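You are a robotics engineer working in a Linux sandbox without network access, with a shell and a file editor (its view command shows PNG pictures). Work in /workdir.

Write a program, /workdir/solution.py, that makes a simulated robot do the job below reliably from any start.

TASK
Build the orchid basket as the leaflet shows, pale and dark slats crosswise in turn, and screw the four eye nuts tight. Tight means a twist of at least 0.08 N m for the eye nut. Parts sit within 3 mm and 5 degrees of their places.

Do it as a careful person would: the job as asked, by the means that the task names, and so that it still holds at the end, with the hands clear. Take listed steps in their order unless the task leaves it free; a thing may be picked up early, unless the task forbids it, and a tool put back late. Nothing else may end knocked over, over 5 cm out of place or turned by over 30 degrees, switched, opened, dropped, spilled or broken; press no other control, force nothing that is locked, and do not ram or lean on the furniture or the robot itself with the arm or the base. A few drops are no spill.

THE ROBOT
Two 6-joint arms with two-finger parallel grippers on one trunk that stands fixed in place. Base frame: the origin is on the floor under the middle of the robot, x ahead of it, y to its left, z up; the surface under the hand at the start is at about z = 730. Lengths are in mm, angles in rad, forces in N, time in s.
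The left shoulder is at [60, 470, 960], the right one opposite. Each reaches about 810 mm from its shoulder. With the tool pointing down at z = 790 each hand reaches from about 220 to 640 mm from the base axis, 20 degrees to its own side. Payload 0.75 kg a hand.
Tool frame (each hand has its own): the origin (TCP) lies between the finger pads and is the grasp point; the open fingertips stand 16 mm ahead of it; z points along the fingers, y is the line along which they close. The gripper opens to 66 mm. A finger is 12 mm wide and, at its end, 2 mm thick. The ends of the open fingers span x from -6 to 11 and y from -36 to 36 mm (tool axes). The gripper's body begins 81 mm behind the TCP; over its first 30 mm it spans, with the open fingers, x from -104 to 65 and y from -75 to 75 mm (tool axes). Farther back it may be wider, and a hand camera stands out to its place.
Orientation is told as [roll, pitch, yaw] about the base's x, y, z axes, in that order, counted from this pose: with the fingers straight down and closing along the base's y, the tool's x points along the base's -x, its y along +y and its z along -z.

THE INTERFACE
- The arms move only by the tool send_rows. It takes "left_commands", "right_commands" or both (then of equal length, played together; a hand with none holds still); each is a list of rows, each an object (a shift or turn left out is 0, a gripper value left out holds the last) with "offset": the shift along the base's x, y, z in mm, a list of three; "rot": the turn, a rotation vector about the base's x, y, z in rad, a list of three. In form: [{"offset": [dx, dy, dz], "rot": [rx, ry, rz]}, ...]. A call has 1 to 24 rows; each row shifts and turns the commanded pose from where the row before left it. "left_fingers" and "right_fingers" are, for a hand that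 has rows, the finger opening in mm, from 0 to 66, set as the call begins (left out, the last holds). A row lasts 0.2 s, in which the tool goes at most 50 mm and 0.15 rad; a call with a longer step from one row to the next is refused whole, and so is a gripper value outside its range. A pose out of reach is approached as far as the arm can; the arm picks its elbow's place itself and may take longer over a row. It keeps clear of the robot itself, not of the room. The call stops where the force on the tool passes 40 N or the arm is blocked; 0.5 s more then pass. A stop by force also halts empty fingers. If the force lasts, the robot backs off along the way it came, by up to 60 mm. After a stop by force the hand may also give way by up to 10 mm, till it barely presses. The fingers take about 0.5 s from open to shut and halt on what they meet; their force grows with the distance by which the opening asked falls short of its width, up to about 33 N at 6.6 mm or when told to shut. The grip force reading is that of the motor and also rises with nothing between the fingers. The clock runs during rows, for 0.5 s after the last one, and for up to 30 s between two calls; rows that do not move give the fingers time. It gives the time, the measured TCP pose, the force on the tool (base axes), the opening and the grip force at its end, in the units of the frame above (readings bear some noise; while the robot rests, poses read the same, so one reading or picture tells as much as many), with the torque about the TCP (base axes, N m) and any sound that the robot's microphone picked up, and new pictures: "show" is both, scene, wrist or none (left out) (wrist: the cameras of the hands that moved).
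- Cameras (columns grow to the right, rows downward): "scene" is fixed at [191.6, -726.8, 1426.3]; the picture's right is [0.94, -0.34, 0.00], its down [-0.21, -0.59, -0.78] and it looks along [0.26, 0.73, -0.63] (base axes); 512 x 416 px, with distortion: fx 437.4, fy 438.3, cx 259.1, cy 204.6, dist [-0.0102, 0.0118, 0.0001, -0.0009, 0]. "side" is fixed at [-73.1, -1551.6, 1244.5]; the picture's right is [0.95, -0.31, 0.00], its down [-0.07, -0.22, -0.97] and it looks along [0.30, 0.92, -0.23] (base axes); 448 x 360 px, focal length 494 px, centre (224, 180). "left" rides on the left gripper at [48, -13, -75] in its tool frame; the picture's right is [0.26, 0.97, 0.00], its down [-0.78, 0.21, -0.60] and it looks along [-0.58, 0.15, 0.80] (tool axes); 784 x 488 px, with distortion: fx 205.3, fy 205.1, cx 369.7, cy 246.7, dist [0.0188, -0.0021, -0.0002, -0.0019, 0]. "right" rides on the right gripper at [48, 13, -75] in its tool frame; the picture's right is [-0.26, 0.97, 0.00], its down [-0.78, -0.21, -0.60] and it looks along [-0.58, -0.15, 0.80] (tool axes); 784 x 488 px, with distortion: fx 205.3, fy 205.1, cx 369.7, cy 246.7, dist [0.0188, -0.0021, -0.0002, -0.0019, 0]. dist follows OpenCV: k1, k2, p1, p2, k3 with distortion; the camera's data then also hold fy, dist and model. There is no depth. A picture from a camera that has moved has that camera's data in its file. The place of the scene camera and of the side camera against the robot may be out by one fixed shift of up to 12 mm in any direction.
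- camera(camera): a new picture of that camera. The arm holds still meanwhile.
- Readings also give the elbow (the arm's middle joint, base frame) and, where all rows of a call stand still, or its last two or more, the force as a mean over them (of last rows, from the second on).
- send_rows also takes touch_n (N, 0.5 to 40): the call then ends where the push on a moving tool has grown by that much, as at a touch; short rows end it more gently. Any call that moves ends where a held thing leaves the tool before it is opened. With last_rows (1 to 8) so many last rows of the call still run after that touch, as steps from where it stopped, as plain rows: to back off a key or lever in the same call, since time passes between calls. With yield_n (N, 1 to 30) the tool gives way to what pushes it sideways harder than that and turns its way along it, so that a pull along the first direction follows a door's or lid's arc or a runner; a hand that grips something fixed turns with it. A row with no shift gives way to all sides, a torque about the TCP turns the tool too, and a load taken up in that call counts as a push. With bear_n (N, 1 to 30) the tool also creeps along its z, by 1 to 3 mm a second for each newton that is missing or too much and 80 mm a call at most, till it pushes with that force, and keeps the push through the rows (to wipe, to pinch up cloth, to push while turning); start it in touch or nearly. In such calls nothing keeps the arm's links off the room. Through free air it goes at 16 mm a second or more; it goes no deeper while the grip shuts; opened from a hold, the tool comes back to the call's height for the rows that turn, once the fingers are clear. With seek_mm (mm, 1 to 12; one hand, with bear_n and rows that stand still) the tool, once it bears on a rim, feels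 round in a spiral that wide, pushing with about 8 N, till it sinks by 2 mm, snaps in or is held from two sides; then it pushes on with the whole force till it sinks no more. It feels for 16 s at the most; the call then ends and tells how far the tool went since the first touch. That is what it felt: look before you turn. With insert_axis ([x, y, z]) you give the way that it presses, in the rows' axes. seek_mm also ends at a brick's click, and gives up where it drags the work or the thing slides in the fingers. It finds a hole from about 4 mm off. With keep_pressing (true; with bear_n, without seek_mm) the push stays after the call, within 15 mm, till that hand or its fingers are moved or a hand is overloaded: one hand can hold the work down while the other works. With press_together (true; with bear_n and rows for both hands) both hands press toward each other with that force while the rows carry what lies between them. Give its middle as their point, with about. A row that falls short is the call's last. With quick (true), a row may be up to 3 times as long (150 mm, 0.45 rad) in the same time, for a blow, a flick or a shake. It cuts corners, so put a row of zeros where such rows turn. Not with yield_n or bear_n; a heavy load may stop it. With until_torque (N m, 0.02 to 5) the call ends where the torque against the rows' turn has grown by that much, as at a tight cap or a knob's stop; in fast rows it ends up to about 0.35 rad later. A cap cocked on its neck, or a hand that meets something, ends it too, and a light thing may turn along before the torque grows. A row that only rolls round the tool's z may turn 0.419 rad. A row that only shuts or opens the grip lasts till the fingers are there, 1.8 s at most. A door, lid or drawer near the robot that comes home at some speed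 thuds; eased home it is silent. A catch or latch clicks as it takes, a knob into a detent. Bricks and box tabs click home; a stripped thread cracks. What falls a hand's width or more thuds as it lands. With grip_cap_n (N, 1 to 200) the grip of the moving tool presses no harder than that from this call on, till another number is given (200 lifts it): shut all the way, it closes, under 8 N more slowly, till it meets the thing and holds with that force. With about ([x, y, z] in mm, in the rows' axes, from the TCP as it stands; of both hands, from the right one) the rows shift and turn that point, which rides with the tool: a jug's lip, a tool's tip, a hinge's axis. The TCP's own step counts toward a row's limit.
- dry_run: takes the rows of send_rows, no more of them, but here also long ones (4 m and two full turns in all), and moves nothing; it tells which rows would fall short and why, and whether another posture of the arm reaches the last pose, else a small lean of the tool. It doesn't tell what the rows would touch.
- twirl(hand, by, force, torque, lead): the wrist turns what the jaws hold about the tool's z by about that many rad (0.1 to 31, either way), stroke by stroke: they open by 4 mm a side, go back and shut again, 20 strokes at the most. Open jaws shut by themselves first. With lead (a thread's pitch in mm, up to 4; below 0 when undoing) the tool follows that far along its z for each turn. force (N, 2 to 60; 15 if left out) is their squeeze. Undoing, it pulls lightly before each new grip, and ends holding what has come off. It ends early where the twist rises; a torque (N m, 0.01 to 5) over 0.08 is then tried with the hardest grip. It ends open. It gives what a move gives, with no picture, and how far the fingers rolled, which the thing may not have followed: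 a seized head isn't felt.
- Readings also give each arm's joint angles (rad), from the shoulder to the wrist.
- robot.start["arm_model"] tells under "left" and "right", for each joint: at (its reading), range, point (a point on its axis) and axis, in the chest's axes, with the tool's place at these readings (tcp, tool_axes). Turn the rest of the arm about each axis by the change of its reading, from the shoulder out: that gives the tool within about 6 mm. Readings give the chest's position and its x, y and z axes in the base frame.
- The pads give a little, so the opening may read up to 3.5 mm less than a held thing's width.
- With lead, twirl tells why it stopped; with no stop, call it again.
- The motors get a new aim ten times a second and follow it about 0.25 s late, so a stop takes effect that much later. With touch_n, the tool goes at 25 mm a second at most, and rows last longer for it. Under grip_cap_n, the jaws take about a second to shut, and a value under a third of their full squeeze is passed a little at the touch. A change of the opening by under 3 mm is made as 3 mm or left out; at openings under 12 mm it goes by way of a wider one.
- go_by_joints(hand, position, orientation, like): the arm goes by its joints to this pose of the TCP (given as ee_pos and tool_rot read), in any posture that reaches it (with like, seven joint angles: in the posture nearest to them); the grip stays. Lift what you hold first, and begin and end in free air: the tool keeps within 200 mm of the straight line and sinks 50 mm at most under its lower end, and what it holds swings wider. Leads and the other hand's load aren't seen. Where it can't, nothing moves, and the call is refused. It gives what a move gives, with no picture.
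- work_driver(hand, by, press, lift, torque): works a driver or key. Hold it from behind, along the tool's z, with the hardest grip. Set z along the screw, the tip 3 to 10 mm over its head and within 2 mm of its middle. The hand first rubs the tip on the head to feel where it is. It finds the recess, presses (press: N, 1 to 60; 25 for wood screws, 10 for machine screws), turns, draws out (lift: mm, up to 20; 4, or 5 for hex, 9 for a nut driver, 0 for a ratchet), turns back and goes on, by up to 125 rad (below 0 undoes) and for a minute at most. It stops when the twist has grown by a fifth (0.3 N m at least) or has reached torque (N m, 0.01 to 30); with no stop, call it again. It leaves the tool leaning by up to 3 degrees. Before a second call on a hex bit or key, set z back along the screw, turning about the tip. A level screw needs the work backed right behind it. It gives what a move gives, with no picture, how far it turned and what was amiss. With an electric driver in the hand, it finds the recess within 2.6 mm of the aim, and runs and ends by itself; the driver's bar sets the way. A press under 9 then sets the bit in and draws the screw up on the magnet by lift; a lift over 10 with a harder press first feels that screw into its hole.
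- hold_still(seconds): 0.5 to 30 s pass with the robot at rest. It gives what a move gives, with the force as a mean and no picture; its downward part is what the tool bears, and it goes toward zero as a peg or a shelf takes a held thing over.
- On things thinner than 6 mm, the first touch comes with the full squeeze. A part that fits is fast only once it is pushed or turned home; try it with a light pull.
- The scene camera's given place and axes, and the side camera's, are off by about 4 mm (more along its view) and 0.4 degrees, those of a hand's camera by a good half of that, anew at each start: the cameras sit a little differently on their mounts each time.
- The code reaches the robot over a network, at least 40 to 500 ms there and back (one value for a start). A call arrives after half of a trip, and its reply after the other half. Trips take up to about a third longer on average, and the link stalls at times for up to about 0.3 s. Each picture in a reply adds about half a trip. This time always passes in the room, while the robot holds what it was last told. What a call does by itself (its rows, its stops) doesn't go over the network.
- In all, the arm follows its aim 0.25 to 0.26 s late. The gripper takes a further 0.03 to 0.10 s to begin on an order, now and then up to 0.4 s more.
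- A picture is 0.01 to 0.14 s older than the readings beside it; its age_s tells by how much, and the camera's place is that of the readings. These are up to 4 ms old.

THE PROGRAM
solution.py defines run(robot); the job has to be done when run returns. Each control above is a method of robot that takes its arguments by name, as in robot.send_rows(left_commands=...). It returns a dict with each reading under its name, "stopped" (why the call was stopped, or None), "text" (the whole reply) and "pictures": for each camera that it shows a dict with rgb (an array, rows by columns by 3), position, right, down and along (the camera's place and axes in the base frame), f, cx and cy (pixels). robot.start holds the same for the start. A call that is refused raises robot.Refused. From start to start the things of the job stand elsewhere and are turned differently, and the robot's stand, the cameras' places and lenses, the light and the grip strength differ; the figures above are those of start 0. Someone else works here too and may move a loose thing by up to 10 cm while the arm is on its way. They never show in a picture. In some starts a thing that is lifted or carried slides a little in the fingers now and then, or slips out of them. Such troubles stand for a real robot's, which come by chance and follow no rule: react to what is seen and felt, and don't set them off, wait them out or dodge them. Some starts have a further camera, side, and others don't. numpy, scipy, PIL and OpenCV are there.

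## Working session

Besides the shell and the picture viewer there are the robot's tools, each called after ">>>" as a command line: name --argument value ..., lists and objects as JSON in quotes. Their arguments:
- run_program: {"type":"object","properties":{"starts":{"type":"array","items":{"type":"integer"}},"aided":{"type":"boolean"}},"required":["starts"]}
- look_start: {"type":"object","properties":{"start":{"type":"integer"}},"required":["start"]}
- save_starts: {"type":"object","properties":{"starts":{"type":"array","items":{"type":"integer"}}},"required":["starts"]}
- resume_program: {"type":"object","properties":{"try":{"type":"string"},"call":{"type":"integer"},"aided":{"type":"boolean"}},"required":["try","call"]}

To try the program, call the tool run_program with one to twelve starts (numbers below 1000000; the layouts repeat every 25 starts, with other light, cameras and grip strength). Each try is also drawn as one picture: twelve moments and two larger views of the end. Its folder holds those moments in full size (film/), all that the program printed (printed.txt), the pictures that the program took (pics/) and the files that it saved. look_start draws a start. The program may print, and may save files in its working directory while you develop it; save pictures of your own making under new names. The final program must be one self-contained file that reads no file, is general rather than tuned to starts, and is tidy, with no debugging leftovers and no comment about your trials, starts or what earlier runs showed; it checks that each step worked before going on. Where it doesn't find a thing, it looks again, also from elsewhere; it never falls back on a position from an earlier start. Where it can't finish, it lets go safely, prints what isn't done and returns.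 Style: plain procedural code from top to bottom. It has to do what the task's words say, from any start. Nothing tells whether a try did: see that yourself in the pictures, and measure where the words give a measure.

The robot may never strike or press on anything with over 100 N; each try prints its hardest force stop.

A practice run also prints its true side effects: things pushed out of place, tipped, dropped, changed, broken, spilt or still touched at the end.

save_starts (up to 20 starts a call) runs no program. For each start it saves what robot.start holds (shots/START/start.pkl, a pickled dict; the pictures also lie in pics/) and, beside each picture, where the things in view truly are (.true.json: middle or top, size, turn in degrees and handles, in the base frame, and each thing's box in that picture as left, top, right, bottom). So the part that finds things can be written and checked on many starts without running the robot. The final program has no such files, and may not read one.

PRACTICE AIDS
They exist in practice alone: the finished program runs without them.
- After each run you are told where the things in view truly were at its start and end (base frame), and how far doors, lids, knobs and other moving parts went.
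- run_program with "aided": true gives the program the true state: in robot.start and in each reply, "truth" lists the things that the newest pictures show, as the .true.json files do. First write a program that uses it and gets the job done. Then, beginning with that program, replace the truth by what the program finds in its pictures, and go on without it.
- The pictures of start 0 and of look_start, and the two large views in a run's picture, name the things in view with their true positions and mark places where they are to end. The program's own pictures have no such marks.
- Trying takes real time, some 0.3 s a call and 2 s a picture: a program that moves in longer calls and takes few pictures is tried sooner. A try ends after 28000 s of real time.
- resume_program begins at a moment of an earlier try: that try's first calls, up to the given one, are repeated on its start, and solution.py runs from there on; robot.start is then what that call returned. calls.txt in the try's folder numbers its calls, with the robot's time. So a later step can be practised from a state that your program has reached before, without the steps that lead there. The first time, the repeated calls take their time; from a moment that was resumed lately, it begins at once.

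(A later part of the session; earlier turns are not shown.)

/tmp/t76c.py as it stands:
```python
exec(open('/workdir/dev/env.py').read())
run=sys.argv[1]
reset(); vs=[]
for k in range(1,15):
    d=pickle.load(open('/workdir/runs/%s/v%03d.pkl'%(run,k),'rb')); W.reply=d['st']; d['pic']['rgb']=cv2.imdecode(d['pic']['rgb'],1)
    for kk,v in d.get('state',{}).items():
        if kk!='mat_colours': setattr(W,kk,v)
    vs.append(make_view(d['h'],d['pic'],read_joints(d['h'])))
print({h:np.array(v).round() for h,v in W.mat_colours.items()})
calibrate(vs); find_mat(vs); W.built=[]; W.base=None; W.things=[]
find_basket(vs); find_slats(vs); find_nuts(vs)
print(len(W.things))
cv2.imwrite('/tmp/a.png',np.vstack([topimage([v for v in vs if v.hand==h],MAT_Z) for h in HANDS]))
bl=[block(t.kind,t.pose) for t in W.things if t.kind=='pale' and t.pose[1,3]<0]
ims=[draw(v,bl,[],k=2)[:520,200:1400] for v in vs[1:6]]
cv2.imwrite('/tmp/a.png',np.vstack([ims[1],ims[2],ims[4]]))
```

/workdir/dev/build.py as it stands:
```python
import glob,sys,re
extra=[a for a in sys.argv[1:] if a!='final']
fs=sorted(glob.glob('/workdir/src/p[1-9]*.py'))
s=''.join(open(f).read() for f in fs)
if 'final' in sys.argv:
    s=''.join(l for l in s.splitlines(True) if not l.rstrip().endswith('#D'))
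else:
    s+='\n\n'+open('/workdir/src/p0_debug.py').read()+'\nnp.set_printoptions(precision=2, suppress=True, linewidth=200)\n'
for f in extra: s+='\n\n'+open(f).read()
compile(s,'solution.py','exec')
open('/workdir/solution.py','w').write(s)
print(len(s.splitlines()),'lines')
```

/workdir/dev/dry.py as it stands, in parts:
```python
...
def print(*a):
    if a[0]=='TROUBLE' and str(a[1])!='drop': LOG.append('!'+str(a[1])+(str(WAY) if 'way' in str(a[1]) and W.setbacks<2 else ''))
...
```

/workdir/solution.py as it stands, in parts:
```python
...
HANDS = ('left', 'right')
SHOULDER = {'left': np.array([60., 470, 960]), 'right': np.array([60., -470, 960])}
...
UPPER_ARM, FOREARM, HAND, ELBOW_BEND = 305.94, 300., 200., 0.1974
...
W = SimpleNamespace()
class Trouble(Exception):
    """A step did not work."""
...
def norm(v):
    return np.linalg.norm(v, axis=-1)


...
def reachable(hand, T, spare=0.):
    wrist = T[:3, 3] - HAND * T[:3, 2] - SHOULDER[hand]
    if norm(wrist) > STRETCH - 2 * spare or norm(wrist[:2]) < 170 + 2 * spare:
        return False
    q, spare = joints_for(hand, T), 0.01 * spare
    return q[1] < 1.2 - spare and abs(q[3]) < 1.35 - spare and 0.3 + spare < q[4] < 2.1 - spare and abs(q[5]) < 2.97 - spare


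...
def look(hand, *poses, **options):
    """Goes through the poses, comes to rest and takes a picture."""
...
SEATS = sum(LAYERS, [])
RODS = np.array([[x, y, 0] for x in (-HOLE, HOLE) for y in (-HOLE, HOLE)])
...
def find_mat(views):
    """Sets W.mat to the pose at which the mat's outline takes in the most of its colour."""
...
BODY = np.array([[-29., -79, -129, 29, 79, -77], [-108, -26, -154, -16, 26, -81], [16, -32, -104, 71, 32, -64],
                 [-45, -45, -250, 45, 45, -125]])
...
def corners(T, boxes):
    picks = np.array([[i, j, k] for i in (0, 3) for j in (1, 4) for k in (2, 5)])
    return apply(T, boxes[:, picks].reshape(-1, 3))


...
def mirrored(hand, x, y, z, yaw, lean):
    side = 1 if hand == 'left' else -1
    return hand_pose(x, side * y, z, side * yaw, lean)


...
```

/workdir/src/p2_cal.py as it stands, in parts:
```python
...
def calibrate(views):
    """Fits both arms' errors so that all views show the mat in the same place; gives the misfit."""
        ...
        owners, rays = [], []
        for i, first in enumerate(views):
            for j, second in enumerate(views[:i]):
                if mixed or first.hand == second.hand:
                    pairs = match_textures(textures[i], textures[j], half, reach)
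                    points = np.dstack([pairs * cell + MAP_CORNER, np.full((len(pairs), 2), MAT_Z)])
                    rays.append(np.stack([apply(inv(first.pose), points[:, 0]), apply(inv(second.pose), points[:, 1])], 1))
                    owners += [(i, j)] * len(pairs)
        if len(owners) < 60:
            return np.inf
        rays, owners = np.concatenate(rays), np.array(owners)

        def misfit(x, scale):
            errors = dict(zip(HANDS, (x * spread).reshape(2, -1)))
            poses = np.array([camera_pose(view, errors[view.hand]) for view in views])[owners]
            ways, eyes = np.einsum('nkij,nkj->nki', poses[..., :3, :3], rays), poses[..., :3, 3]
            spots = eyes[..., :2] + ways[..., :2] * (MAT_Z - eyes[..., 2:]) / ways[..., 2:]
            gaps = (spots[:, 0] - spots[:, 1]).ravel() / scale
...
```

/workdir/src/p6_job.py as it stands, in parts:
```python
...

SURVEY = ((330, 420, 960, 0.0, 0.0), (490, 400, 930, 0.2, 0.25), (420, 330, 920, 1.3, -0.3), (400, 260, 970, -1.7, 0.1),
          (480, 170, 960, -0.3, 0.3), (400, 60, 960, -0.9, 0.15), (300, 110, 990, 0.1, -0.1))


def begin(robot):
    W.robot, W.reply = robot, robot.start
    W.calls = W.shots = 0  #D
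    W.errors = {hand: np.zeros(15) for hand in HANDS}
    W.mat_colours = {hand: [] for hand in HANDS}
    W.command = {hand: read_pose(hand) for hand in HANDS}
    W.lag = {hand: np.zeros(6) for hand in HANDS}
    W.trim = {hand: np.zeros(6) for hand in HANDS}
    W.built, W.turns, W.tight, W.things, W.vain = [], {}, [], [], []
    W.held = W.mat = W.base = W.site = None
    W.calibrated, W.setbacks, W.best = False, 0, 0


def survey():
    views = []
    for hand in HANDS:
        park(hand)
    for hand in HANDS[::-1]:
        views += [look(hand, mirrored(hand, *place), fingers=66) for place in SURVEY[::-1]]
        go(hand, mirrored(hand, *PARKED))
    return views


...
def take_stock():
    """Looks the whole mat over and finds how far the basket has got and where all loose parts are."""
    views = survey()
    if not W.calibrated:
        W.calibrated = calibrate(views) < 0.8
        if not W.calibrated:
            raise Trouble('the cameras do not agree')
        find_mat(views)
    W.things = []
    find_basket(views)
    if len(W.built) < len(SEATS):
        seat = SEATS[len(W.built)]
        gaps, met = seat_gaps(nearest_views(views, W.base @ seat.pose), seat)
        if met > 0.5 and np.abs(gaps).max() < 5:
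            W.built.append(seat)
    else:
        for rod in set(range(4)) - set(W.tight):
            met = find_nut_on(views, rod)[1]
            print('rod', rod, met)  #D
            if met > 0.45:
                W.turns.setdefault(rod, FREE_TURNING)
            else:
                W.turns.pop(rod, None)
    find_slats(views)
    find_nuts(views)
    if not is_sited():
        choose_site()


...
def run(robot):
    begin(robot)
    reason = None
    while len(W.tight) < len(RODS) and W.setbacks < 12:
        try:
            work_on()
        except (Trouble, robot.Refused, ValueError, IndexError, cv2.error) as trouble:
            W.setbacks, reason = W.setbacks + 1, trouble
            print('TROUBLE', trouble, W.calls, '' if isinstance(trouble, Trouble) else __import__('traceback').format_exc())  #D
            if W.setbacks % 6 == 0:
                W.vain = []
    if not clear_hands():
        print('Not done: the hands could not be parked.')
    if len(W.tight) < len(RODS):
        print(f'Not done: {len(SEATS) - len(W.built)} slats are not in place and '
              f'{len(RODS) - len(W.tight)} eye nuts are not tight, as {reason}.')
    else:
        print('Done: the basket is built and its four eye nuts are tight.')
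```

```bash
cd /workdir; cat src/p5_act.py
```

```text
# ---------------------------------------------------------------- picking and placing

HOVER = shift(z=50)
PARKED = (270, 440, 980, 0.0, 0.0)
IN_HAND = {'pale': np.array([3, 0.7, 3, 0.004, 0.05, 0.006]), 'dark': np.array([3, 0.7, 3, 0.004, 0.05, 0.006]),
           'base': np.array([5, 5, 5, 0.05, 0.05, 0.05]), 'nut': np.array([2, 0.7, 0.04, 0.03, 0.15, 0.1])}
NEAR_MAT = np.array([20, 20, 0.4, 0.001, 0.001, 0.2])
STACKED = np.array([0, 0, 3, 0.01, 0.01, 0])
PROPPED = np.array([20, 20, 1, 0.015, 0.015, 0.2])


def mirrored(hand, x, y, z, yaw, lean):
    side = 1 if hand == 'left' else -1
    return hand_pose(x, side * y, z, side * yaw, lean)


def route(hand, end, fingers=None, or_high=False):
    """A clear way from where the hand is; failing that, if allowed, one high over everything."""
    held, width, here = W.held, fingers or W.reply[hand + '_grip_width'] + 3, tool(hand)
    way = None
    if W.base is not None:
        beads = obstacles(held.thing) if held else obstacles()
        way = way_to(hand, here, end, width, beads, held and (held.thing.kind, held.grip))
    if not way: print('no way', or_high, here[:3, 3], end[:3, 3])  #D
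    if not way and not or_high:
        raise Trouble('there is no clear way')
    return way or [raised(hand, here, 950), raised(hand, end, 950), end]


def park(hand):
    if norm(tool(hand)[:3, 3] - mirrored(hand, *PARKED)[:3, 3]) > 25:
        go(hand, *route(hand, mirrored(hand, *PARKED), or_high=True))


def scenery(but):
    """The blocks that may hide this thing."""
    return loose_slats(but) + loose_nuts(but) + (basket() if but.kind != 'base' else [])


def sight(view, thing):
    """Corrects the pose of a thing that lies about."""
    others = scenery(thing)
    start, spread = (thing.pose, PROPPED) if is_propped(thing) else (resting(thing), NEAR_MAT)
    if thing.kind == 'nut':
        T, met = find_nut([view], *apply(start, [0, 0, 18])[:2], others)
        T = min((T, T @ rot(z=np.pi)), key=lambda T: norm(turn_of(inv(start) @ T)))
    elif thing.kind == 'base':
        spread = np.maximum(spread, STACKED * (len(W.built) / len(SEATS)) ** 2)
        T, met, _ = fit_blocks([view], start, BASE + W.built, others, spread)
        if met < 0.58 or norm(T[:2, 3] - start[:2, 3]) > 4:
            print('wide', round(met, 2), rel(T, start))  #D
            T, met, _ = fit_basket_around([view], start, tool(view.hand)[:3, 3], others, spread)
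    else:
        offsets = [(x, 0) for x in (0, -5, 5, -10, 10, -15, 15)] + list(product((0, -6, 6), (-6, 6)))
        guesses = [start] if on_side(start) else [start @ shift(*offset) for offset in offsets]
        T, met, holes = fit_slat_near(view, guesses, thing.kind, others, spread)
        met = met + 0.2 * (holes > 0.85) if holes > 0.3 or on_side(start) else 0
    print('sight', thing.kind, T[:3, 3], rel(T, thing.pose), round(met, 2))  #D
    if met < (0.45 if thing.kind == 'base' else 0.55):
        raise Trouble('a part is not where it was')
    set_pose(thing, T)


def set_pose(thing, T):
    thing.pose = T
    if thing.kind == 'base':
        W.base = T


def check_surroundings(view, T):
    """Makes sure that nothing unknown lies on the mat near T."""
    points = T[:3, 3] * [1, 1, 0] + np.moveaxis(np.mgrid[-120:121:2, -120:121:2, :1][..., 0], 0, -1) + [0, 0, MAT_Z + 7]
    pixels, eye = project(view, points), view.pose[:3, 3]
    strange = ((sample(sum(share_of(view, kind) for kind in ('pale', 'dark', 'nut')), pixels) > 0.7)
               & (sample(view.free, pixels) > 0.99) & (slant(view, points) < 1.4)
               & (np.abs(apply(inv(W.mat), points))[..., :2] < MAT - 18).all(-1))
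    rods = [block('rod', shift(*rod[:2], ROD_TOP / 2), np.array([1, 1, ROD_TOP / 2])) for rod in RODS]
    nuts = [block('nut', shift(*RODS[n][:2], ROD_TOP + 10), NUT[[0, 0, 2]]) for n in W.turns]
    known = basket() + loose_slats() + loose_nuts() + moved(W.base, rods + nuts)
    strange[strange] = cast_rays(eye, points[strange] - eye, [block(b.kind, b.pose, b.half + 5) for b in known])[0] == 'none'
    area = 4 * cv2.erode(strange.astype(np.uint8), np.ones((2, 2), np.uint8)).sum()
    if area: print('strange', area)  #D
    if area > 120 and W.setbacks < 2:
        raise Trouble('something has been moved')


def is_gripping(hand, size):
    return size - 4.5 < W.reply[hand + '_grip_width'] < size + 2.5


def check_held(view):
    """Finds how the thing now sits in the fingers."""
    held, thing = W.held, W.held.thing
    if not is_gripping(held.hand, held.grasp.size):
        print(F(held.hand))  #D
        raise Trouble('a part has slipped out')
    here = tool(held.hand)
    T, spread, others = here @ held.first, IN_HAND[thing.kind], scenery(thing)
    if thing.kind == 'nut':
        T, met = fit_nut([nut_patch(view, T, [])], T, spread, axes=here)
    elif thing.kind == 'base':
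        T, met, _ = fit_blocks([view], T, BASE, others, spread, FAR[1:])
    else:
        guesses = [here @ held.grip] + [T @ shift(x, 0, z) for z in (0, -4) for x in (0, -4, 4, -8, 8, -12, 12) if not on_side(held.origin)]
        T, met, _ = fit_slat_near(view, guesses, thing.kind, others, spread, here)
    print('held', thing.kind, rel(inv(here) @ T, held.first), round(met, 2), F(held.hand))  #D
    if met < 0.45:
        raise Trouble('a part sits askew in the fingers')
    thing.pose, held.grip = T, inv(here) @ T


def pick(hand, thing, grasp):
    """Takes a thing up after a last look at it from close by; tells whether this grasp still suited it."""
    print('== pick', hand, thing.kind, thing.pose[:3, 3], 'lean', grasp.lean, grasp.tool[:3, 3])  #D
    W.vain.append((hand, thing.pose @ grasp.tool))
    park(HANDS[hand == 'left'])
    view = look(hand, *route(hand, HOVER @ thing.pose @ grasp.tool, grasp.width), fingers=grasp.width)
    for attempt in range(3):
        before = thing.pose @ grasp.tool
        sight(view, thing)
        T = thing.pose @ grasp.tool
        check_surroundings(view, T)
        if norm(turn_of(inv(before) @ T)) > 0.5 or not can_work(hand, T, grasp.width, obstacles(thing), -2):
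            print('REPLAN')  #D
            go(hand, shift(z=30) @ tool(hand), speed=20)
            return False
        if attempt and norm(T[:3, 3] - before[:3, 3]) < 2:
            break
        settle(hand, shift(z=20) @ T, 0.6 if grasp.size < 10 else 1)
        view = look(hand)
    step_to(hand, T)
    miss = apply(inv(tool(hand)), T[:3, 3])
    set_fingers(hand, 0)
    grip = shift(miss[0], 0, miss[2]) @ inv(grasp.hold)
    print('closed', miss, rel(tool(hand), T), F(hand))  #D
    if not is_gripping(hand, grasp.size):
        set_fingers(hand, grasp.width)
        raise Trouble('the fingers have missed a part')
    W.held = SimpleNamespace(hand=hand, thing=thing, grasp=grasp, grip=grip, first=grip, origin=thing.pose)
    W.vain.pop()
    outward = shift(x=overhang(thing)) @ T
    go(hand, *[shift(z=20) @ T, shift(z=20) @ outward] if overhang(thing) else [], HOVER @ outward, speed=25)
    return True


def put_back():
    """Lowers the held thing, however it has slid, till it bears on the mat where it came from or at a free place."""
    held, hand, thing = W.held, W.held.hand, W.held.thing
    thing.pose = held.origin
    beads, places = obstacles(thing), [] if overhang(thing) or is_propped(thing) else [held.origin]
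    if thing.kind != 'base':
        places += free_places(thing, beads, np.r_[heading(thing), np.arange(8) * np.pi / 4])
    place = next((place for place in places if can_work(hand, place @ held.grasp.hold, held.grasp.width, beads, -2)), held.origin)
    go(hand, raised(hand, tool(hand), tool(hand)[2, 3] + 20), speed=10)
    T = place @ held.grasp.hold
    go(hand, *route(hand, HOVER @ T, or_high=True), speed=25)
    settle(hand, shift(z=40) @ T, 1.5)
    for height in range(36, -1, -4):
        step_to(hand, shift(z=height) @ T)
        print('feel', height, tool(hand)[2, 3] - T[2, 3] - height, F(hand)[0])  #D
        if tool(hand)[2, 3] - T[2, 3] > height + 5:
            break
    set_pose(thing, place)


def release(hand, width):
    """Opens the fingers, draws them out from under a slat that leans on one, and lifts them; gives the view from there."""
    T, W.held = tool(hand), None
    set_fingers(hand, width)
    if abs(T[2, 1]) > 0.6:
        T = T @ shift(z=-25)
        go(hand, T, speed=10)
    return look(hand, HOVER @ T, speed=25)


def set_down(T):
    """Lowers the held thing, with the hand over T, till it is on the mat however it has slid."""
    held = W.held
    if held.thing.kind == 'nut':
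        beads = placed(T @ held.grip, nut_beads())
        T = shift(z=MAT_Z - (beads[:, 2] - beads[:, 3]).min()) @ T
    else:
        T = shift(z=(T @ inv(held.grasp.hold))[2, 3] - (T @ held.grip)[2, 3]) @ T
    settle(held.hand, shift(z=16) @ T, 1.5)
    step_to(held.hand, T)
    print('down', rel(tool(held.hand), T), F(held.hand))  #D


def put(T, place, width):
    """Carries the held thing till the hand is over T, and leaves it on the mat at this place."""
    hand, thing = W.held.hand, W.held.thing
    print('== put', place[:3, 3], round(yaw_of(place), 2))  #D
    view = look(hand, *route(hand, HOVER @ T), speed=20 if thing.kind == 'base' else 35)
    set_pose(thing, thing.pose)
    check_held(view)
    check_surroundings(view, place)
    set_down(T)
    set_pose(thing, place)
    sight(release(hand, width), thing)


def move_thing(thing, plan):
    hand, grasp, place = plan
    if pick(hand, thing, grasp):
        put(place @ grasp.hold, place, grasp.width)


# ---------------------------------------------------------------- fitting slats

HOLES = np.array([[-HOLE, 0, -SLAT[2]], [HOLE, 0, -SLAT[2]]])


def seat_for(grasp):
    """The next slat's seat in the base's frame, turned so that the left hand can best bring it there."""
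    seat, beads = SEATS[len(W.built)].pose, obstacles()
    height = max(0, ROD_TOP + 31 - seat[2, 3])
    fitting = [T for T in (seat, seat @ rot(z=np.pi))
               if all(is_clear('left', shift(z=z) @ W.base @ T @ grasp.tool, grasp.width, beads, 3) for z in (height - 20, height + 20))
               and reachable('left', W.base @ T @ grasp.tool, 3)]
    if not fitting:
        raise Trouble('the basket is out of reach')
    return min(fitting, key=lambda T: abs(joints_for('left', W.base @ T @ grasp.tool)[5]))


def seat_gaps(views, seat):
    """How high the ends of a slat stand over this seat, and how well a slat fits there."""
    pose = W.base @ seat.pose
    T, met, _ = fit_blocks(views, pose, [block(seat.kind, shift())], basket() + loose_slats(), 
                           np.array([0.5, 0.5, 4, 0.01, 0.04, 0.004]), NEAR, pose)
    gaps = apply(inv(pose) @ T, HOLES) - HOLES
    print('seated', gaps.ravel(), round(met, 2))  #D
    return gaps[:, 2], met


def fit_slat(slat, grasp):
    """Threads the slat onto its pins or rods and lowers it into its seat."""
    seat = seat_for(grasp)
    if not pick('left', slat, grasp):
        return
    print('== slat', len(W.built))  #D
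    held, tips = W.held, (PIN_TOP if len(W.built) < 2 else ROD_TOP) + SLAT[2] - seat[2, 3]

    def over(height):
        return W.base @ shift(z=height) @ seat @ shift(x=aside) @ inv(held.grip)

    def is_threaded():
        step_to('left', over(tips - 3))
        print('lag', tool('left')[2, 3] - over(tips - 3)[2, 3], F('left')[0])  #D
        if tool('left')[2, 3] - over(tips - 3)[2, 3] > 3:
            return False
        step_to('left', over(max(tips - 9, 0)))
        view = look('left')
        try:
            check_held(view)
            sight(view, base_thing())
        except Trouble:
            return False
        gaps = apply(inv(W.base @ seat) @ slat.pose, HOLES) - HOLES
        print('gaps', gaps[:, :2].ravel(), gaps[:, 2] - tips)  #D
        return gaps[:, 2].max() < max(tips - 4.5, 2.5) and np.abs(gaps[:, :2]).max() < 3

    for aside in (0, 1, -1, 0):
        beads, above = obstacles(slat), W.base @ shift(z=tips + 24) @ seat @ grasp.tool
        above = next((T for T in (above @ shift(y=22), above @ shift(y=-40)) if is_clear('left', T, 20, beads, 12)), above)
        view = look('left', *route('left', above), speed=35)
        check_held(view)
        sight(view, base_thing())
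        check_surroundings(view, W.base)
        slid = inv(grasp.tool) @ inv(held.grip)
        if abs(slid[2, 3]) > 7 or norm(turn_of(slid)) > 0.2:
            raise Trouble('a slat has slid in the fingers')
        settle('left', over(tips + 12), 1.5, apply(held.grip, HOLES))
        settle('left', over(tips + 4), 0.4, apply(held.grip, HOLES))
        if is_threaded():
            break
        print('MISS', len(W.built))  #D
        go('left', shift(z=33) @ tool('left'), speed=10)
    else:
        raise Trouble('a slat does not go on')
    W.held, W.things = None, [t for t in W.things if t is not slat]
    low = next((z for z in np.arange(1, tips - 9, 2) if is_clear('left', over(z), grasp.width, beads, 4)), None)
    if low is not None:
        go('left', over(low), speed=12)
        print('lowered', low, rel(tool('left'), over(low)), F('left'))  #D
    gaps, met = seat_gaps([release('left', grasp.width)], SEATS[len(W.built)])
    if met < 0.4 or gaps.max() > 6:
        raise Trouble('a slat is not in its seat')
    W.built.append(SEATS[len(W.built)])


# ---------------------------------------------------------------- fitting nuts

FIRST_ROLL, LAST_ROLL, FORK, FREE_TURNING, TIGHT, PRESS = -2.6, 2.7, 10., 44.5, 0.24, 4.
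LIFTED = np.array([3, 3, 3, 0.03, 0.03, 0.03])


def rod_top(rod):
    return apply(W.base, RODS[rod] + [0, 0, ROD_TOP])


def over_rod(rod, height, roll, point=(0, 0, 0)):
    """The hand upright, with its wrist at this roll and this point of the tool so high over the rod."""
    T = hand_pose(*rod_top(rod) + [0, 0, height + point[2]])
    T = T @ rot(z=roll - joints_for('left', T)[5])
    return shift(*rod_top(rod) + [0, 0, height] - apply(T, point)) @ T


def roll_to(roll, step, **options):
    """Rolls the left wrist to this angle; tells whether it went all the way."""
    angle = roll - read_joints('left')[5]
    count = int(abs(angle) / step) + 1
    if send('left', [W.command['left'] @ rot(z=angle * (k + 1) / count) for k in range(count)], **options):
        return True
    stay('left')
    return False


def has_caught(rod):
    """Tells by a light pull whether the thread has caught the held nut, so that the basket comes along."""
    def rod_in_tool():
        T = fit_blocks([look('left')], W.base, BASE + W.built, [], LIFTED)[0]
        return apply(inv(tool('left')) @ T, RODS[rod] + [0, 0, ROD_TOP])

    before, T = rod_in_tool(), tool('left')
    go('left', shift(z=11) @ T, speed=5, rest=2)
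    drift = rod_in_tool() - before
    print('pull', tool('left')[:3, 3] - T[:3, 3], drift, F('left'))  #D
    step_to('left', T)
    return drift[2] < 6.5


def start_nut(nut, grasp):
    """Sets a standing nut on a bare rod and gives it its first turn."""
    rod = max(set(range(4)) - set(W.turns), key=lambda n: norm(rod_top(n) - SHOULDER['left']))
    if not pick('left', nut, grasp):
        return
    print('== start nut', rod)  #D
    held = W.held

    def over(height):
        return over_rod(rod, height, FIRST_ROLL, held.grip[:3, 3] + [aside, 0, 0])

    for aside in (0, 1, -1, 0):
        view = look('left', *route('left', over(25) @ shift(x=-12)), speed=35)
        check_held(view)
        sight(view, base_thing())
        print('nut gap', nut.pose[:3, 3] - rod_top(rod), nut.pose[:3, 2], W.base[:3, 2])  #D
        if held.grip[2, 2] > -np.cos(0.12) or norm(held.grip[:3, 3] - held.first[:3, 3]) > 2.5:
            raise Trouble('a nut has slid in the fingers')
        settle('left', over(12), 1.5, [held.grip[:3, 3]])
        settle('left', over(5), 0.4, [held.grip[:3, 3]])
        W.held = None  # A nut that may be on its rod must be let go, not carried off, if a step fails.
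        step_to('left', over(-4))
        print('lag', tool('left')[2, 3] - over(-4)[2, 3], F('left')[0])  #D
        roll_to(LAST_ROLL, 0.25)
        print('rolled', tool('left')[2, 3] - over(-4)[2, 3], F('left'))  #D
        if has_caught(rod):
            break
        print('MISS nut')  #D
        go('left', shift(z=25) @ tool('left'), speed=10)
        W.held = held
    else:
        raise Trouble('a nut does not go on')
    W.things, W.turns[rod] = [t for t in W.things if t is not nut], read_joints('left')[5] - FIRST_ROLL
    set_fingers('left', 40)
    go('left', over_rod(rod, 67, LAST_ROLL), speed=20)


def sight_nut_on(view, rod):
    """The wrist's roll, near its present one, at which the fingers are in line with the ring of the nut on this rod."""
    sight(view, base_thing())
    T, met = find_nut_on([view], rod)
    print('nut on', rod, T[:3, 3] - rod_top(rod), T[:3, 2], round(yaw_of(T), 2), round(met, 2), 'turned', round(W.turns[rod], 1))  #D
    if met < 0.55 or norm((T[:3, 3] - rod_top(rod))[:2]) > 3.5:
        raise Trouble('a nut is not on its rod')
    middle = np.clip(read_joints('left')[5], FIRST_ROLL - 0.25 + np.pi / 2, 0.5)
    return middle + wrap(joints_for('left', T @ COLLAR_GRIP)[5] - middle, np.pi)


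def roll_back(roll):
    """Opens the fingers and rolls them back by half turns from this angle; gives the view from there."""
    set_fingers('left', 40)
    roll_to(FIRST_ROLL + (roll - FIRST_ROLL) % np.pi, 0.3)
    return look('left')


def straddle(rod, view, height):
    """Brings the open fingers down on both sides of the ring."""
    T = over_rod(rod, height, sight_nut_on(view, rod))
    gap = inv(T) @ tool('left')
    print('straddle', rel(tool('left'), T))  #D
    if norm(gap[:2, 3]) > 1.2 or abs(gap[2, 3]) > 2 or abs(yaw_of(gap)) > 0.15:
        settle('left', T, 0.7)
    return T


def run_down(rod, view):
    """Spins the nut down to near the slat, half a turn at a time, with the fingers as a loose fork around its ring."""
    while W.turns[rod] < FREE_TURNING - 0.3:
        straddle(rod, view, 29)
        first, play = read_joints('left')[5], (FORK - 2 * RING_WIRE) / 15
        set_fingers('left', FORK)
        free = roll_to(min(first + FREE_TURNING - W.turns[rod] + play, LAST_ROLL), 0.25, until_torque=0.12)
        turned = max(0, read_joints('left')[5] - first - play)
        W.turns[rod] = W.turns[rod] + turned if free else FREE_TURNING
        print(' turn', round(W.turns[rod], 2), F('left'), free)  #D
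        view = roll_back(read_joints('left')[5] - play)
    return view


def pull_tight(rod, view):
    """Turns the clamped nut in small steps till the twist has risen, or the basket turns along; tells whether it did."""
    T = straddle(rod, view, 27)
    set_fingers('left', 0)
    if not is_gripping('left', 2 * RING_WIRE):
        print(F('left'))  #D
        raise Trouble('the fingers have missed a nut')
    yaws, twists = [], [0]
    step_to('left', shift(z=-PRESS) @ T)
    while read_joints('left')[5] < LAST_ROLL:
        before = read_joints('left')[5]
        roll_to(before + 0.15, 0.2)
        W.turns[rod] += read_joints('left')[5] - before
        twists.append(W.reply['left_torque'][2])
        sight(look('left'), base_thing())
        yaws.append(yaw_of(W.base))
        print(' step', round(W.turns[rod], 2), F('left'), 'yaw', round(wrap(yaws[-1] - yaws[0]), 3))  #D
        if np.mean(twists[-2:]) > TIGHT or wrap(yaws[-2:][0] - yaws[-1]) > 0.03:
            return True
    return False


def tighten(rod):
    """Screws the nut on this rod down till it is tight."""
    print('== tighten', rod)  #D
    park('right')
    view = run_down(rod, look('left', *route('left', over_rod(rod, 67, LAST_ROLL - np.pi), 40), fingers=40))
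    while not pull_tight(rod, view):
        if W.turns[rod] > 2.5 * FREE_TURNING:
            raise Trouble('a nut does not come tight')
        view = roll_back(read_joints('left')[5])
    W.tight.append(rod)
    set_fingers('left', 40)
    sight_nut_on(look('left', over_rod(rod, 67, read_joints('left')[5]), speed=20), rod)
```

```bash
cd /workdir; for r in runs/031_start* runs/030_start* runs/029_start*; do python3 - $r <<'E'
import sys,re
r=sys.argv[1]; L=open(r+'/log.txt').read().splitlines()
out=[];last='';last2=''
for l in L:
    if l.startswith('== pick'): last=' '.join(l.split()[2:4]); last2=''
    elif l.startswith('=='): last2=' '.join(l.split()[1:3]) if not l.startswith('== put') else 'put'
    if l.startswith('TROUBLE'): out.append('%s/%s:%s'%(last,last2,re.sub(r' \d+ *$','',l[8:])[:26]))
    if l.startswith('MISS'): out.append(l)
if '031' in r or any('slipped' in o and 'nut' in o for o in out): print(r[5:],L[-1][:8],[o for o in out[:8] if '031' in r or 'slipped' in o])
E
done; grep -h '^\[v' runs/031_start85/log.txt | tail -1
```

```text
031_start76 Not done ['/:the base is not to be seen', '/:the base is not to be seen', '/:the base is not to be seen', '/:the base is not to be seen', '/:the base is not to be seen', '/:the base is not to be seen', '/:the base is not to be seen', '/:the base is not to be seen']
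031_start77 Done: th ['left pale/:a move was stopped', 'MISS nut', 'left nut/start nut:a nut has slid in the fing']
031_start78 Done: th ['left pale/:a move was stopped', 'left nut/:a move was stopped']
031_start79 Done: th []
031_start80 Done: th ['left pale/:a part is not where it was']
031_start81 Done: th []
031_start82 Done: th []
031_start83 Done: th ['left dark/put:a move was stopped', 'left nut/put:a move was stopped', 'left nut/put:a move was stopped']
031_start84 Done: th ['MISS 15', 'MISS 15', 'left nut/start nut:a nut has slid in the fing']
031_start85 Done: th ['left dark/:a move was stopped']
031_start86 Done: th ['left pale/:a part is not where it was']
031_start87 Done: th ['left dark/:a move was stopped', 'left pale/slat 15:a move was stopped']
029_start62 Not done ['left nut/start nut:a part has slipped out']
[v372 call 1508 t=2351 cpu=144]
```

```bash
cd /workdir; for r in runs/031_start* runs/030_start* runs/029_start*; do python3 - $r <<'E'
import sys,re
r=sys.argv[1]; L=open(r+'/log.txt').read().splitlines()
out=[];last='';last2='';n=0
for l in L:
    if l.startswith('== pick'): last=' '.join(l.split()[2:4]); last2=''
    elif l.startswith('=='): last2=' '.join(l.split()[1:3]) if not l.startswith('== put') else 'put'
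    if l.startswith('STOP') and ('leav' in l or 'left the' in l or 'slip' in l): out.append('%s/%s'%(last,last2))
if out: print(r[5:],L[-1][:8],out)
E
done; grep -h '^STOP' runs/03*/log.txt | sed 's/[0-9]\+//g' | sort | uniq -c | sort -rn | head
```

```text
031_start77 Done: th ['left pale/']
031_start78 Done: th ['left pale/', 'left nut/']
031_start83 Done: th ['left dark/put', 'left nut/put', 'left nut/put']
031_start85 Done: th ['left dark/']
031_start87 Done: th ['left dark/', 'left pale/slat 15']
030_start64 Done: th ['left nut/start nut']
030_start65 Done: th ['left nut/start nut']
030_start66 Not done ['left pale/slat 7', 'left pale/']
030_start67 Not done ['left pale/']
030_start69 Not done ['left dark/put']
030_start70 Not done ['left dark/', 'left dark/', 'right pale/', 'left nut/']
030_start72 Not done ['left pale/slat 11']
030_start74 Done: th ['left pale/']
029_start54 Done 16  ['left pale/slat 14']
029_start56 Done 16  ['left pale/', 'left pale/slat 11', 'left nut/tighten 3', 'right nut/']
029_start57 Done 16  ['left dark/']
029_start63 Done 16  ['left pale/', 'left pale/slat 14', 'left nut/']
     28 STOP  stopped in row  (left hand): the force on the tool passed its limit at  N (the readings are from after the stop); the commanded pose is now the measured one
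     20 STOP  stopped in row  (left hand): the held thing left the tool; the commanded pose is now the measured one
      1 STOP  stopped in row  (right hand): the held thing left the tool; the commanded pose is now the measured one
```

```bash
cd /workdir; grep -c 'passed its limit' runs/03*/log.txt | grep -v ':0'; for r in 030_start64 030_start65 029_start62; do echo "--- $r"; grep -n -B6 -A60 -m1 -E 'held thing left|slipped out' runs/$r/log.txt | grep -v '  go \|\[v\|settle' | cut -c1-170 | head -24; done; tail -3 runs/029_start62/log.txt
```

```text
runs/030_start67/log.txt:14
runs/030_start68/log.txt:13
runs/030_start70/log.txt:1
--- 030_start64
1608-sight nut [465.71  73.67 739.02] [  0.07   0.14   0.02   1.54  -0.79 -15.16] 0.91
1609-closed [0.49 0.42 2.14] [ 1.05  0.2   1.45 -5.46 -0.39 -7.53] (array([ 0.7, -0.5,  4. ]), array([0.15, 0.17, 0.01]), 15.8, 25.1)
1611-== start nut 0
1612:STOP 1242 stopped in row 1 (left hand): the held thing left the tool; the commanded pose is now the measured one
1613-TROUBLE a move was stopped 1242 
1646-basket [293.97 193.28 738.76] [ 0. -0.  1.] 0.76150356448477
1647-rod 0 0.0
1648-nut [157.08 185.04 749.24] [ 0.96  0.14 -0.24] 0.44 0.2162438
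1649-nut [457.79  57.13 749.38] [-0.38 -0.89 -0.23] 0.88 0.3947854
1650-plan work nut [457.79  57.13] [469.86  34.88]
1651-== pick left nut [457.79  57.13 749.38] lean 0 [-0.09 10.42 21.59]
1654-sight nut [458.47  56.82 749.31] [  0.74  -0.06   0.03  -1.47 -14.08  10.26] 0.87
1658-sight nut [458.67  56.82 749.33] [ 0.18  0.   -0.09 -1.07  2.63 -1.08] 0.86
1659-closed [-0.05  1.5  -0.73] [-0.21 -1.17  1.04  1.7   3.11 -2.22] (array([-1.2,  1.9,  5. ]), array([ 0.26,  0.24, -0.05]), 27.0, 25.2)
1661-== put [469.86  34.88 749.38] -3.14
1664-held nut [  1.71  -1.72  -0.13 -93.06 -61.76  -5.25] 0.86 (array([ 10.3, -11.1,  -2.9]), array([ 0.18,  0.15, -0.06]), 27.0, 25.6)
1666-down [-0.85  0.7  -0.2   2.85 -1.81 -2.  ] (array([-0.5,  0.4,  2. ]), array([ 0.24,  0.19, -0.04]), 27.0, 25.4)
1669-sight nut [467.36  35.9  749.33] [  2.5    0.2    1.01  -1.6  -62.96  22.35] 0.87
1670-== pick left nut [467.36  35.9  749.33] lean -0.68 [-0.01 10.01 27.03]
--- 030_start65
2003-sight nut [434.74  44.35 739.07] [-0.27  0.05  0.05 -0.82  1.96 -3.61] 0.91
2004-closed [-0.85 -0.54  0.7 ] [ 0.7   0.68  0.28 -7.65 -0.65  4.61] (array([-12.3,  13.2,   4.1]), array([-0.26, -0.23,  0.05]), 15.8, 33.1)
2006-== start nut 2
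2007:STOP 1494 stopped in row 1 (left hand): the held thing left the tool; the commanded pose is now the measured one
2008-TROUBLE a move was stopped 1494 
2041-basket [412.06 403.13 738.95] [ 0. -0.  1.] 0.8089639970609845
2042-rod 0 0.0
2043-rod 2 0.0
2044-nut [434.43 185.93 738.9 ] [ 0. -0.  1.] 0.89 0.32222947
2045-nut [443.57  60.3  749.41] [-0.37  0.9  -0.24] 0.87 0.40641016
2046-nut [559.89 580.41 738.94] [ 0.01 -0.    1.  ] 0.19 0.24412622
2047-nut [566.32 642.19 748.91] [ 0.34 -0.91 -0.23] 0.16 0.14326441
2048-== pick left nut [434.43 185.93 738.9 ] lean 0.0 [ 0.  0. 18.]
2051-sight nut [433.24 185.86 739.  ] [-0.26  1.17  0.11  1.89  2.67 14.29] 0.9
2055-sight nut [432.95 185.83 739.06] [-0.07  0.28  0.05  2.39 -1.13  1.23] 0.9
2056-closed [0.09 0.68 0.  ] [ 0.02 -0.36  0.78 -4.48  2.77  0.66] (array([-1. ,  0. ,  8.5]), array([ 0.13,  0.18, -0.02]), 15.8, 32.5)
2058-== start nut 2
2061-held nut [  0.98   0.51   0.03  46.   -40.11 -36.05] 0.89 (array([ 8.6, -4. , -1.8]), array([ 0.11,  0.12, -0.05]), 15.8, 33.4)
2062-sight base [411.85 403.4  739.2 ] [-0.23 -0.25  0.2  -0.38 -2.39 -1.76] 0.89
2063-nut gap [-2.53  8.2  26.25] [-0.06  0.03  1.  ]
2067-lag 2.131903901225087 [-2.4  2.  15.1]
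--- 029_start62
952-closed [-0.86 -0.14 -0.48] [ 1.33 -0.07  2.16 -3.74  1.1   3.91] (array([ 4.7, -1.3,  7.5]), array([-0.01,  0.23,  0.04]), 15.7, 30.7)
954-== start nut 3
957-(array([11.8, -5.8, -1.2]), array([ 0.2 ,  0.18, -0.07]), 5.1, 31.2)
958:TROUBLE a part has slipped out 667
963-TROUBLE the hand is held off its place 675
968-TROUBLE the hand is held off its place 682
978-down [ 1.88 -4.06 -9.99  3.93 -4.91  5.49] (array([-11. ,   5.4,  26.5]), array([0.25, 0.31, 0.04]), 5.7, 30.6)
1011-basket [375.55 315.69 738.65] [-0. -0.  1.] 0.7817531305903399
1012-rod 0 0.0
1013-rod 1 0.0
1014-rod 2 0.0
1015-rod 3 0.0
1016-nut [341.45 -11.44 749.12] [-0.86  0.45 -0.23] 0.9 0.36676544
1017-nut [ 333.37 -117.72  749.51] [ 0.51 -0.83 -0.24] 0.85 0.39269477
1018-nut [559.74 251.45 739.02] [ 0.   -0.01  1.  ] 0.86 0.32209185
TROUBLE there is no clear way 1030
  go left [270. 440. 980.] [-0.16 -0.45  2.28  0.05  1.37 -0.09] [-20.53   4.93  -1.52]
Not done 16 {} []
```

```bash
cd /workdir; python3 - <<'E'
def sub(p,old,new):
    s=open(p).read(); assert s.count(old)==1,(p,old,s.count(old)); open(p,'w').write(s.replace(old,new))
p='src/p6_job.py'
sub(p,'''SURVEY = ((330, 420, 960, 0.0, 0.0), (490, 400, 930, 0.2, 0.25), (420, 330, 920, 1.3, -0.3), (400, 260, 970, -1.7, 0.1),
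          (480, 170, 960, -0.3, 0.3), (400, 60, 960, -0.9, 0.15), (300, 110, 990, 0.1, -0.1))
''','''SURVEY = np.array([[300, 110, 990, 0.1, -0.1], [400, 60, 960, -0.9, 0.15], [480, 170, 960, -0.3, 0.3],
                   [400, 260, 970, -1.7, 0.1], [420, 330, 920, 1.3, -0.3], [490, 400, 930, 0.2, 0.25],
                   [330, 420, 960, 0, 0]])
SURVEY_SHIFTS = np.array([[0, 0, 0, 0, 0], [-25, 40, 15, 0.3, 0], [15, -25, 10, -0.3, 0]])
''')
sub(p,'''def survey():
    views = []
''','''def survey():
    """Pictures of the whole mat by both hands; after repeated setbacks they are taken from elsewhere."""
    views, places = [], SURVEY + SURVEY_SHIFTS[W.setbacks // 2 % len(SURVEY_SHIFTS)]
''')
sub(p,"views += [look(hand, mirrored(hand, *place), fingers=66) for place in SURVEY[::-1]]","views += [look(hand, mirrored(hand, *place), fingers=66) for place in places]")
sub(p,'''        W.calibrated = calibrate(views) < 0.8
        if not W.calibrated:
            raise Trouble('the cameras do not agree')
        find_mat(views)
''','''        former = W.errors
        if calibrate(views) > 0.8:
            W.errors = former
            raise Trouble('the cameras do not agree')
        find_mat(views)
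        W.calibrated = True
''')
sub(p,'''                W.vain = []
''','''                W.vain, W.calibrated = [], False
''')
sub(p,'''        print(f'Not done: {len(SEATS) - len(W.built)} slats are not in place and '
              f'{len(RODS) - len(W.tight)} eye nuts are not tight, as {reason}.')
''','''        print(f'Not done: {len(W.built)} of {len(SEATS)} slats in place, '
              f'{len(W.tight)} of {len(RODS)} eye nuts tight. Last trouble: {reason}.')
''')
sub('src/p2_cal.py','''        if len(owners) < 60:
''','''        print('own', [sum(views[i].hand == hand for i, _ in owners) for hand in HANDS])  #D
        if min(sum(views[i].hand == hand for i, _ in owners) for hand in HANDS) < 25:
''')
E
python3 /tmp/t76c.py 031_start79 | grep 'own\|cal'; python3 /tmp/t76c.py 031_start76 | grep 'own\|cal'
cat > /tmp/r.py <<'E'
exec(open('/workdir/dev/env.py').read())
for s in SURVEY_SHIFTS:
    for h in HANDS:
        print([(int(reachable(h,mirrored(h,*p))), int(norm(mirrored(h,*p)[:3,3]-HAND*mirrored(h,*p)[:3,2]-SHOULDER[h])), int(corners(mirrored(h,*p),BODY)[:,0].min()), int(corners(mirrored(h,*p),BODY)[:,2].min())) for p in SURVEY+s])
E
python3 /tmp/r.py; python3 dev/build.py final; awk 'length>120' solution.py | wc -l; grep -n ' $' solution.py
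```

```text
own [1318, 1189]
cal 2507 1.1916498384446341
own [319, 234]
cal 553 0.36217436170494144
own [278, 114]
cal 392 0.3645252098541074
own [1552, 602]
cal 2154 0.25694622658985067
own [1207, 1008]
cal 2215 1.3275723475537364
own [376, 252]
cal 628 0.33707849301868786
own [321, 144]
cal 465 0.35305412280964077
own [2004, 688]
cal 2692 0.22003482229232063
[(1, 498, 232, 1055), (1, 540, 308, 1012), (1, 498, 355, 1000), (1, 444, 318, 1026), (1, 413, 342, 965), (1, 422, 377, 974), (1, 339, 259, 1024)]
[(1, 498, 232, 1055), (1, 540, 308, 1012), (1, 498, 355, 1000), (1, 444, 318, 1026), (1, 413, 342, 965), (1, 422, 377, 974), (1, 339, 259, 1024)]
[(1, 459, 203, 1070), (1, 504, 282, 1027), (1, 472, 338, 1015), (1, 412, 290, 1041), (1, 374, 314, 980), (1, 406, 350, 989), (1, 326, 227, 1039)]
[(1, 459, 203, 1070), (1, 504, 282, 1027), (1, 472, 338, 1015), (1, 412, 290, 1041), (1, 374, 314, 980), (1, 406, 350, 989), (1, 326, 227, 1039)]
[(1, 532, 245, 1065), (1, 572, 323, 1022), (1, 524, 373, 1010), (1, 476, 334, 1036), (1, 452, 365, 975), (1, 441, 395, 984), (1, 361, 267, 1034)]
[(1, 532, 245, 1065), (1, 572, 323, 1022), (1, 524, 373, 1010), (1, 476, 334, 1036), (1, 452, 365, 975), (1, 441, 395, 984), (1, 361, 267, 1034)]
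1830 lines
49
1447:    T, met, _ = fit_blocks(views, pose, [block(seat.kind, shift())], basket() + loose_slats(), 
```

```bash
cd /workdir; sed -i 's/\[-25, 40, 15, 0.3, 0\]/[-15, 40, 15, 0.3, 0]/' src/p6_job.py; sed -i 's/ \+$//' src/p*.py; for f in src/p[1-6]*.py; do awk -v f=$f 'length>120 && !/#D$/ {print f":"NR": "$0}' $f; done; python3 dev/build.py final; python3 - <<'E'
import ast,re,collections
s=open('/workdir/solution.py').read(); t=ast.parse(s)
names=collections.Counter(n.id for n in ast.walk(t) if isinstance(n,ast.Name) and isinstance(n.ctx,ast.Load))
for n in t.body:
    if isinstance(n,(ast.FunctionDef,ast.ClassDef)) and not names[n.name]: print('unused def',n.name)
    if isinstance(n,ast.Assign):
        for x in ast.walk(n.targets[0]):
            if isinstance(x,ast.Name) and not names[x.id]: print('unused const',x.id)
    if isinstance(n,(ast.Import,ast.ImportFrom)):
        for a in n.names:
            if not names[a.asname or a.name]: print('unused import',a.name)
    if isinstance(n,ast.FunctionDef):
        st={x.id for x in ast.walk(n) if isinstance(x,ast.Name) and isinstance(x.ctx,ast.Store)}|{a.arg for a in n.args.args}
        ld={x.id for x in ast.walk(n) if isinstance(x,ast.Name) and isinstance(x.ctx,ast.Load)}
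        if st-ld-{'_'}: print(n.name,st-ld-{'_'})
print([n.name for n in t.body if isinstance(n,ast.FunctionDef) and not ast.get_docstring(n) and n.end_lineno-n.lineno>7])
E
```

```text
src/p1b_move.py:20:     return q[1] < 1.2 - spare and abs(q[3]) < 1.35 - spare and 0.3 + spare < q[4] < 2.1 - spare and abs(q[5]) < 2.97 - spare
src/p1b_move.py:51:     pace = np.minimum(np.minimum(np.arange(count) + 0.6, np.arange(count)[::-1] + 0.6) / min(2.5, 0.15 * count + 0.5), 1)
src/p2_cal.py:12:     The mat is told by being bluer than the grey gripper. Red that is clipped on bright wood is made up from the green."""
src/p2_cal.py:47:         points = [[x, side * (half + y), z] for z, *across, thickness in FINGER_SECTIONS for x in across for y in (0, thickness)]
src/p2_cal.py:51:     return cv2.dilate(black * cv2.dilate(mask, np.ones((13, 13), np.uint8)), np.ones((9, 9), np.uint8)).astype(np.float32)
src/p2_cal.py:144:                     rays.append(np.stack([apply(inv(first.pose), points[:, 0]), apply(inv(second.pose), points[:, 1])], 1))
src/p3_see.py:97:     brass = ramp(view.yellow - 1.6 * view.red, 0.15, 0.27) * ramp(view.yellow, 0.12, 0.42) * ramp(view.image[..., 2], 165, 135)
src/p3_see.py:138:         found += [np.c_[out * HOLE_RADIUS + [x, 0, face], -out[:, 1], out[:, 0], 0 * a, out, 1 + 0 * a] for x in (-HOLE, HOLE)]
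src/p3_see.py:275:     """Moves a nut from pose T onto the brass, as far as it is free along these axes; gives the pose and their overlap."""
src/p3_see.py:299:     patches = [nut_patch(view, shift(x, y, MAT_Z - 8), others, 36) for view in sorted(views, key=lambda v: norm(v.pose[:3, 3] - spot))]
src/p3_see.py:305:     guesses = [nut_lying(x - 19 * np.cos(a), y - 19 * np.sin(a), a) for a in yaws] + [lying(x, y, MAT_Z, a) for a in yaws[:3]]
src/p3_see.py:313:     patches = [patch for patch in (nut_patch(view, T, [], 24) for view in nearest_views(views, T, 3)) if len(patch[1]) > 1000]
src/p3_see.py:318:     best = max((fit_nut(rough, T @ rot(z=yaw), spread, (3., 1.)) for yaw in np.arange(4) * np.pi / 4), key=lambda fit: fit[1])
src/p3_see.py:333:         total, weights = total + np.minimum(sample(share, high), sample(share, low)) * weight * seen, weights + weight * seen
src/p3_see.py:342:         gap = np.min([(np.abs(apply(inv(rot(z=yaw) @ b.pose), cells))[..., :2] - b.half[:2]).max(-1) for b in blocks], 0)
src/p3_see.py:378:             T = max((fit_blocks(nearest_views(views, T), T, BASE + W.built, [], spread, FAR) for T in guesses), key=lambda fit: fit[1])[0]
src/p3_see.py:397:             (pose, met, _), holes = fit_blocks(views, shift(z=1) @ pose @ rot(x=np.pi / 2), slat, others, spread, NEAR[1:], axes), UNSEEN
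src/p3_see.py:418:         votes = votes + (seen & (depth > 1) & (slant(view, points) < 1.5)) * np.where(coloured[chosen], kinds != kind, -2)
src/p4_plan.py:7: FINGER = np.array([[-3., 0, 10, 9, 4.6, 16], [-4, 0, 4, 11, 6.2, 10], [-8, 0, -20, 20, 12.7, 4], [-12, 0, -81, 22, 29, -20]])
src/p4_plan.py:11:                       + [[120, side * y, z, 45] for side in (-1, 1) for y in (420, 470, 520) for z in (890, 940)], float)
src/p4_plan.py:13: MARKS = {'pale': SLAT_BEADS[::2, :3], 'dark': SLAT_BEADS[::2, :3], 'nut': [[0, 0, 3], [-8, 0, 21], [8, 0, 21], [0, 0, 29]]}
src/p4_plan.py:59:                for t in W.things + [base_thing()] if is_propped(t) and t.pose[2, 3] > thing.pose[2, 3] - 6 * (t.kind == 'base'))
src/p4_plan.py:90:     """Poses that lead from start to end over all obstacles, as low as can be; load is a kind and its pose in the tool."""
src/p4_plan.py:101:     snug = load and min(gap_to(shift(z=z) @ T @ load[1], EXTENT[load[0]][None], beads) for T in (start, end) for z in (0, 30, 60))
src/p4_plan.py:104:         poses = [raised(hand, T, z, flag) for T, flag in ((start, False), (start, upright), (end, upright), (end, False))]
src/p4_plan.py:154:         return [pinch(thing, [-24 * np.cos(flip), 0, 0], yaw_of(thing.pose) + flip, 0, 0, 14, 26, MAT_Z + 9) for flip in flips]
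src/p4_plan.py:155:     return [grip_at(rot(z=flip) @ shift(x=along) @ SLAT_GRIP, 16, width) for width in (30, 24) for along in (0, -8, 6) for flip in flips]
src/p4_plan.py:162:         ways = [(abs(lean) + abs(turn), (rod + [0, 0, ROD_TOP - 16], yaw_of(T) + np.arctan2(rod[0], -rod[1]) + turn + flip, lean, 0, 5, 24,
src/p4_plan.py:163:                                         MAT_Z + ROD_TOP - 30)) for rod in RODS for turn in (0, -0.8, 0.8, 1.57) for lean in leans[:3] for flip in flips]
src/p4_plan.py:166:         ways = [(abs(lean) + 2 * abs(roll) + abs(x) / 150 - width / 60, ([x, 0, 0], yaw_of(T) + flip, lean, roll, size, width, MAT_Z + 2 - 6 * abs(roll)))
src/p4_plan.py:167:                 for x in (0, -27, 27, -55, 55) for lean in leans for roll in (0, -0.15, 0.15, -0.3, 0.3, -0.48, 0.48) for flip in flips for width in (30, 23)]
src/p4_plan.py:173:         ways = [(abs(lean) + abs(turn) / 3 - room / 40, ([0, 0, along], yaw + turn + flip, lean, 0, size, size + room, MAT_Z - 0.5))
src/p4_plan.py:174:                 for turn, along, size in [(np.pi / 2, 16.5, 34.4)] + [(turn, 21, 26.8) for turn in (0, -0.3, 0.3, -0.6, 0.6)]
src/p4_plan.py:188:     return np.minimum(np.abs(spots).max(-1).min(-1) - SLAT[0] - (24 if kind == 'nut' else 14), np.abs(spots.mean(-2)).max(-1) - 145)
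src/p4_plan.py:193:     x, y, yaw = (a.ravel() for a in np.meshgrid(np.arange(10 - MAT[0], MAT[0], 12), np.arange(10 - MAT[1], MAT[1], 12), yaws))
src/p4_plan.py:194:     own = np.r_[apply(inv(W.mat), thing.pose[:3, 3])[:2], yaws[0]] + np.outer(np.arange(-80, 81, 4), [np.cos(yaws[0]), np.sin(yaws[0]), 0])
src/p4_plan.py:200:     spots = np.stack([x[:, None] + c * marks[:, 0] - s * marks[:, 1], y[:, None] + s * marks[:, 0] + c * marks[:, 1]], -1)
src/p4_plan.py:208:     merit = 15 * np.minimum(room, 34) + 3 * np.minimum(np.minimum(room_from(W.site, thing.kind, spots) + 24, inland), 80)
src/p4_plan.py:224:     holds = [(hand, grasp) for hand in HANDS if not is_covered(thing) for grasp in islice(usable(hand, thing.pose, grasps, beads), 10)]
src/p4_plan.py:227:         takers, next_grasps = {'work': (HANDS[:1], working_grasps(thing)[:2]), 'hand': (HANDS, grasps[:2]), 'any': (HANDS, grasps[:40])}[goal]
src/p4_plan.py:258:         T = shift(z=SLAT[1] * (np.cos(TIP_OVER) - 1) + SLAT[2] * np.sin(TIP_OVER) - 1) @ place @ rot(x=side * TIP_OVER) @ grasp.hold
src/p4_plan.py:259:         if (reachable('left', T, 12) and can_work('left', T, grasp.width, beads, 4) and is_clear('left', T @ shift(z=-25), grasp.width, beads, 4)
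src/p5_act.py:82:     strange[strange] = cast_rays(eye, points[strange] - eye, [block(b.kind, b.pose, b.half + 5) for b in known])[0] == 'none'
src/p5_act.py:106:         guesses = [here @ held.grip] + [T @ shift(x, 0, z) for z in (0, -4) for x in (0, -4, 4, -8, 8, -12, 12) if not on_side(held.origin)]
src/p5_act.py:155:     place = next((place for place in places if can_work(hand, place @ held.grasp.hold, held.grasp.width, beads, -2)), held.origin)
src/p5_act.py:169:     """Opens the fingers, draws them out from under a slat that leans on one, and lifts them; gives the view from there."""
src/p5_act.py:220:                if all(is_clear('left', shift(z=z) @ W.base @ T @ grasp.tool, grasp.width, beads, 3) for z in (height - 20, height + 20))
src/p5_act.py:266:         above = next((T for T in (above @ shift(y=22), above @ shift(y=-40)) if is_clear('left', T, 20, beads, 12)), above)
src/p5_act.py:414:     """Turns the clamped nut in small steps till the twist has risen, or the basket turns along; tells whether it did."""
1830 lines
unused def run
['inverse', 'make_view', 'project', 'begin', 'next_step', 'clear_hands', 'run']
```

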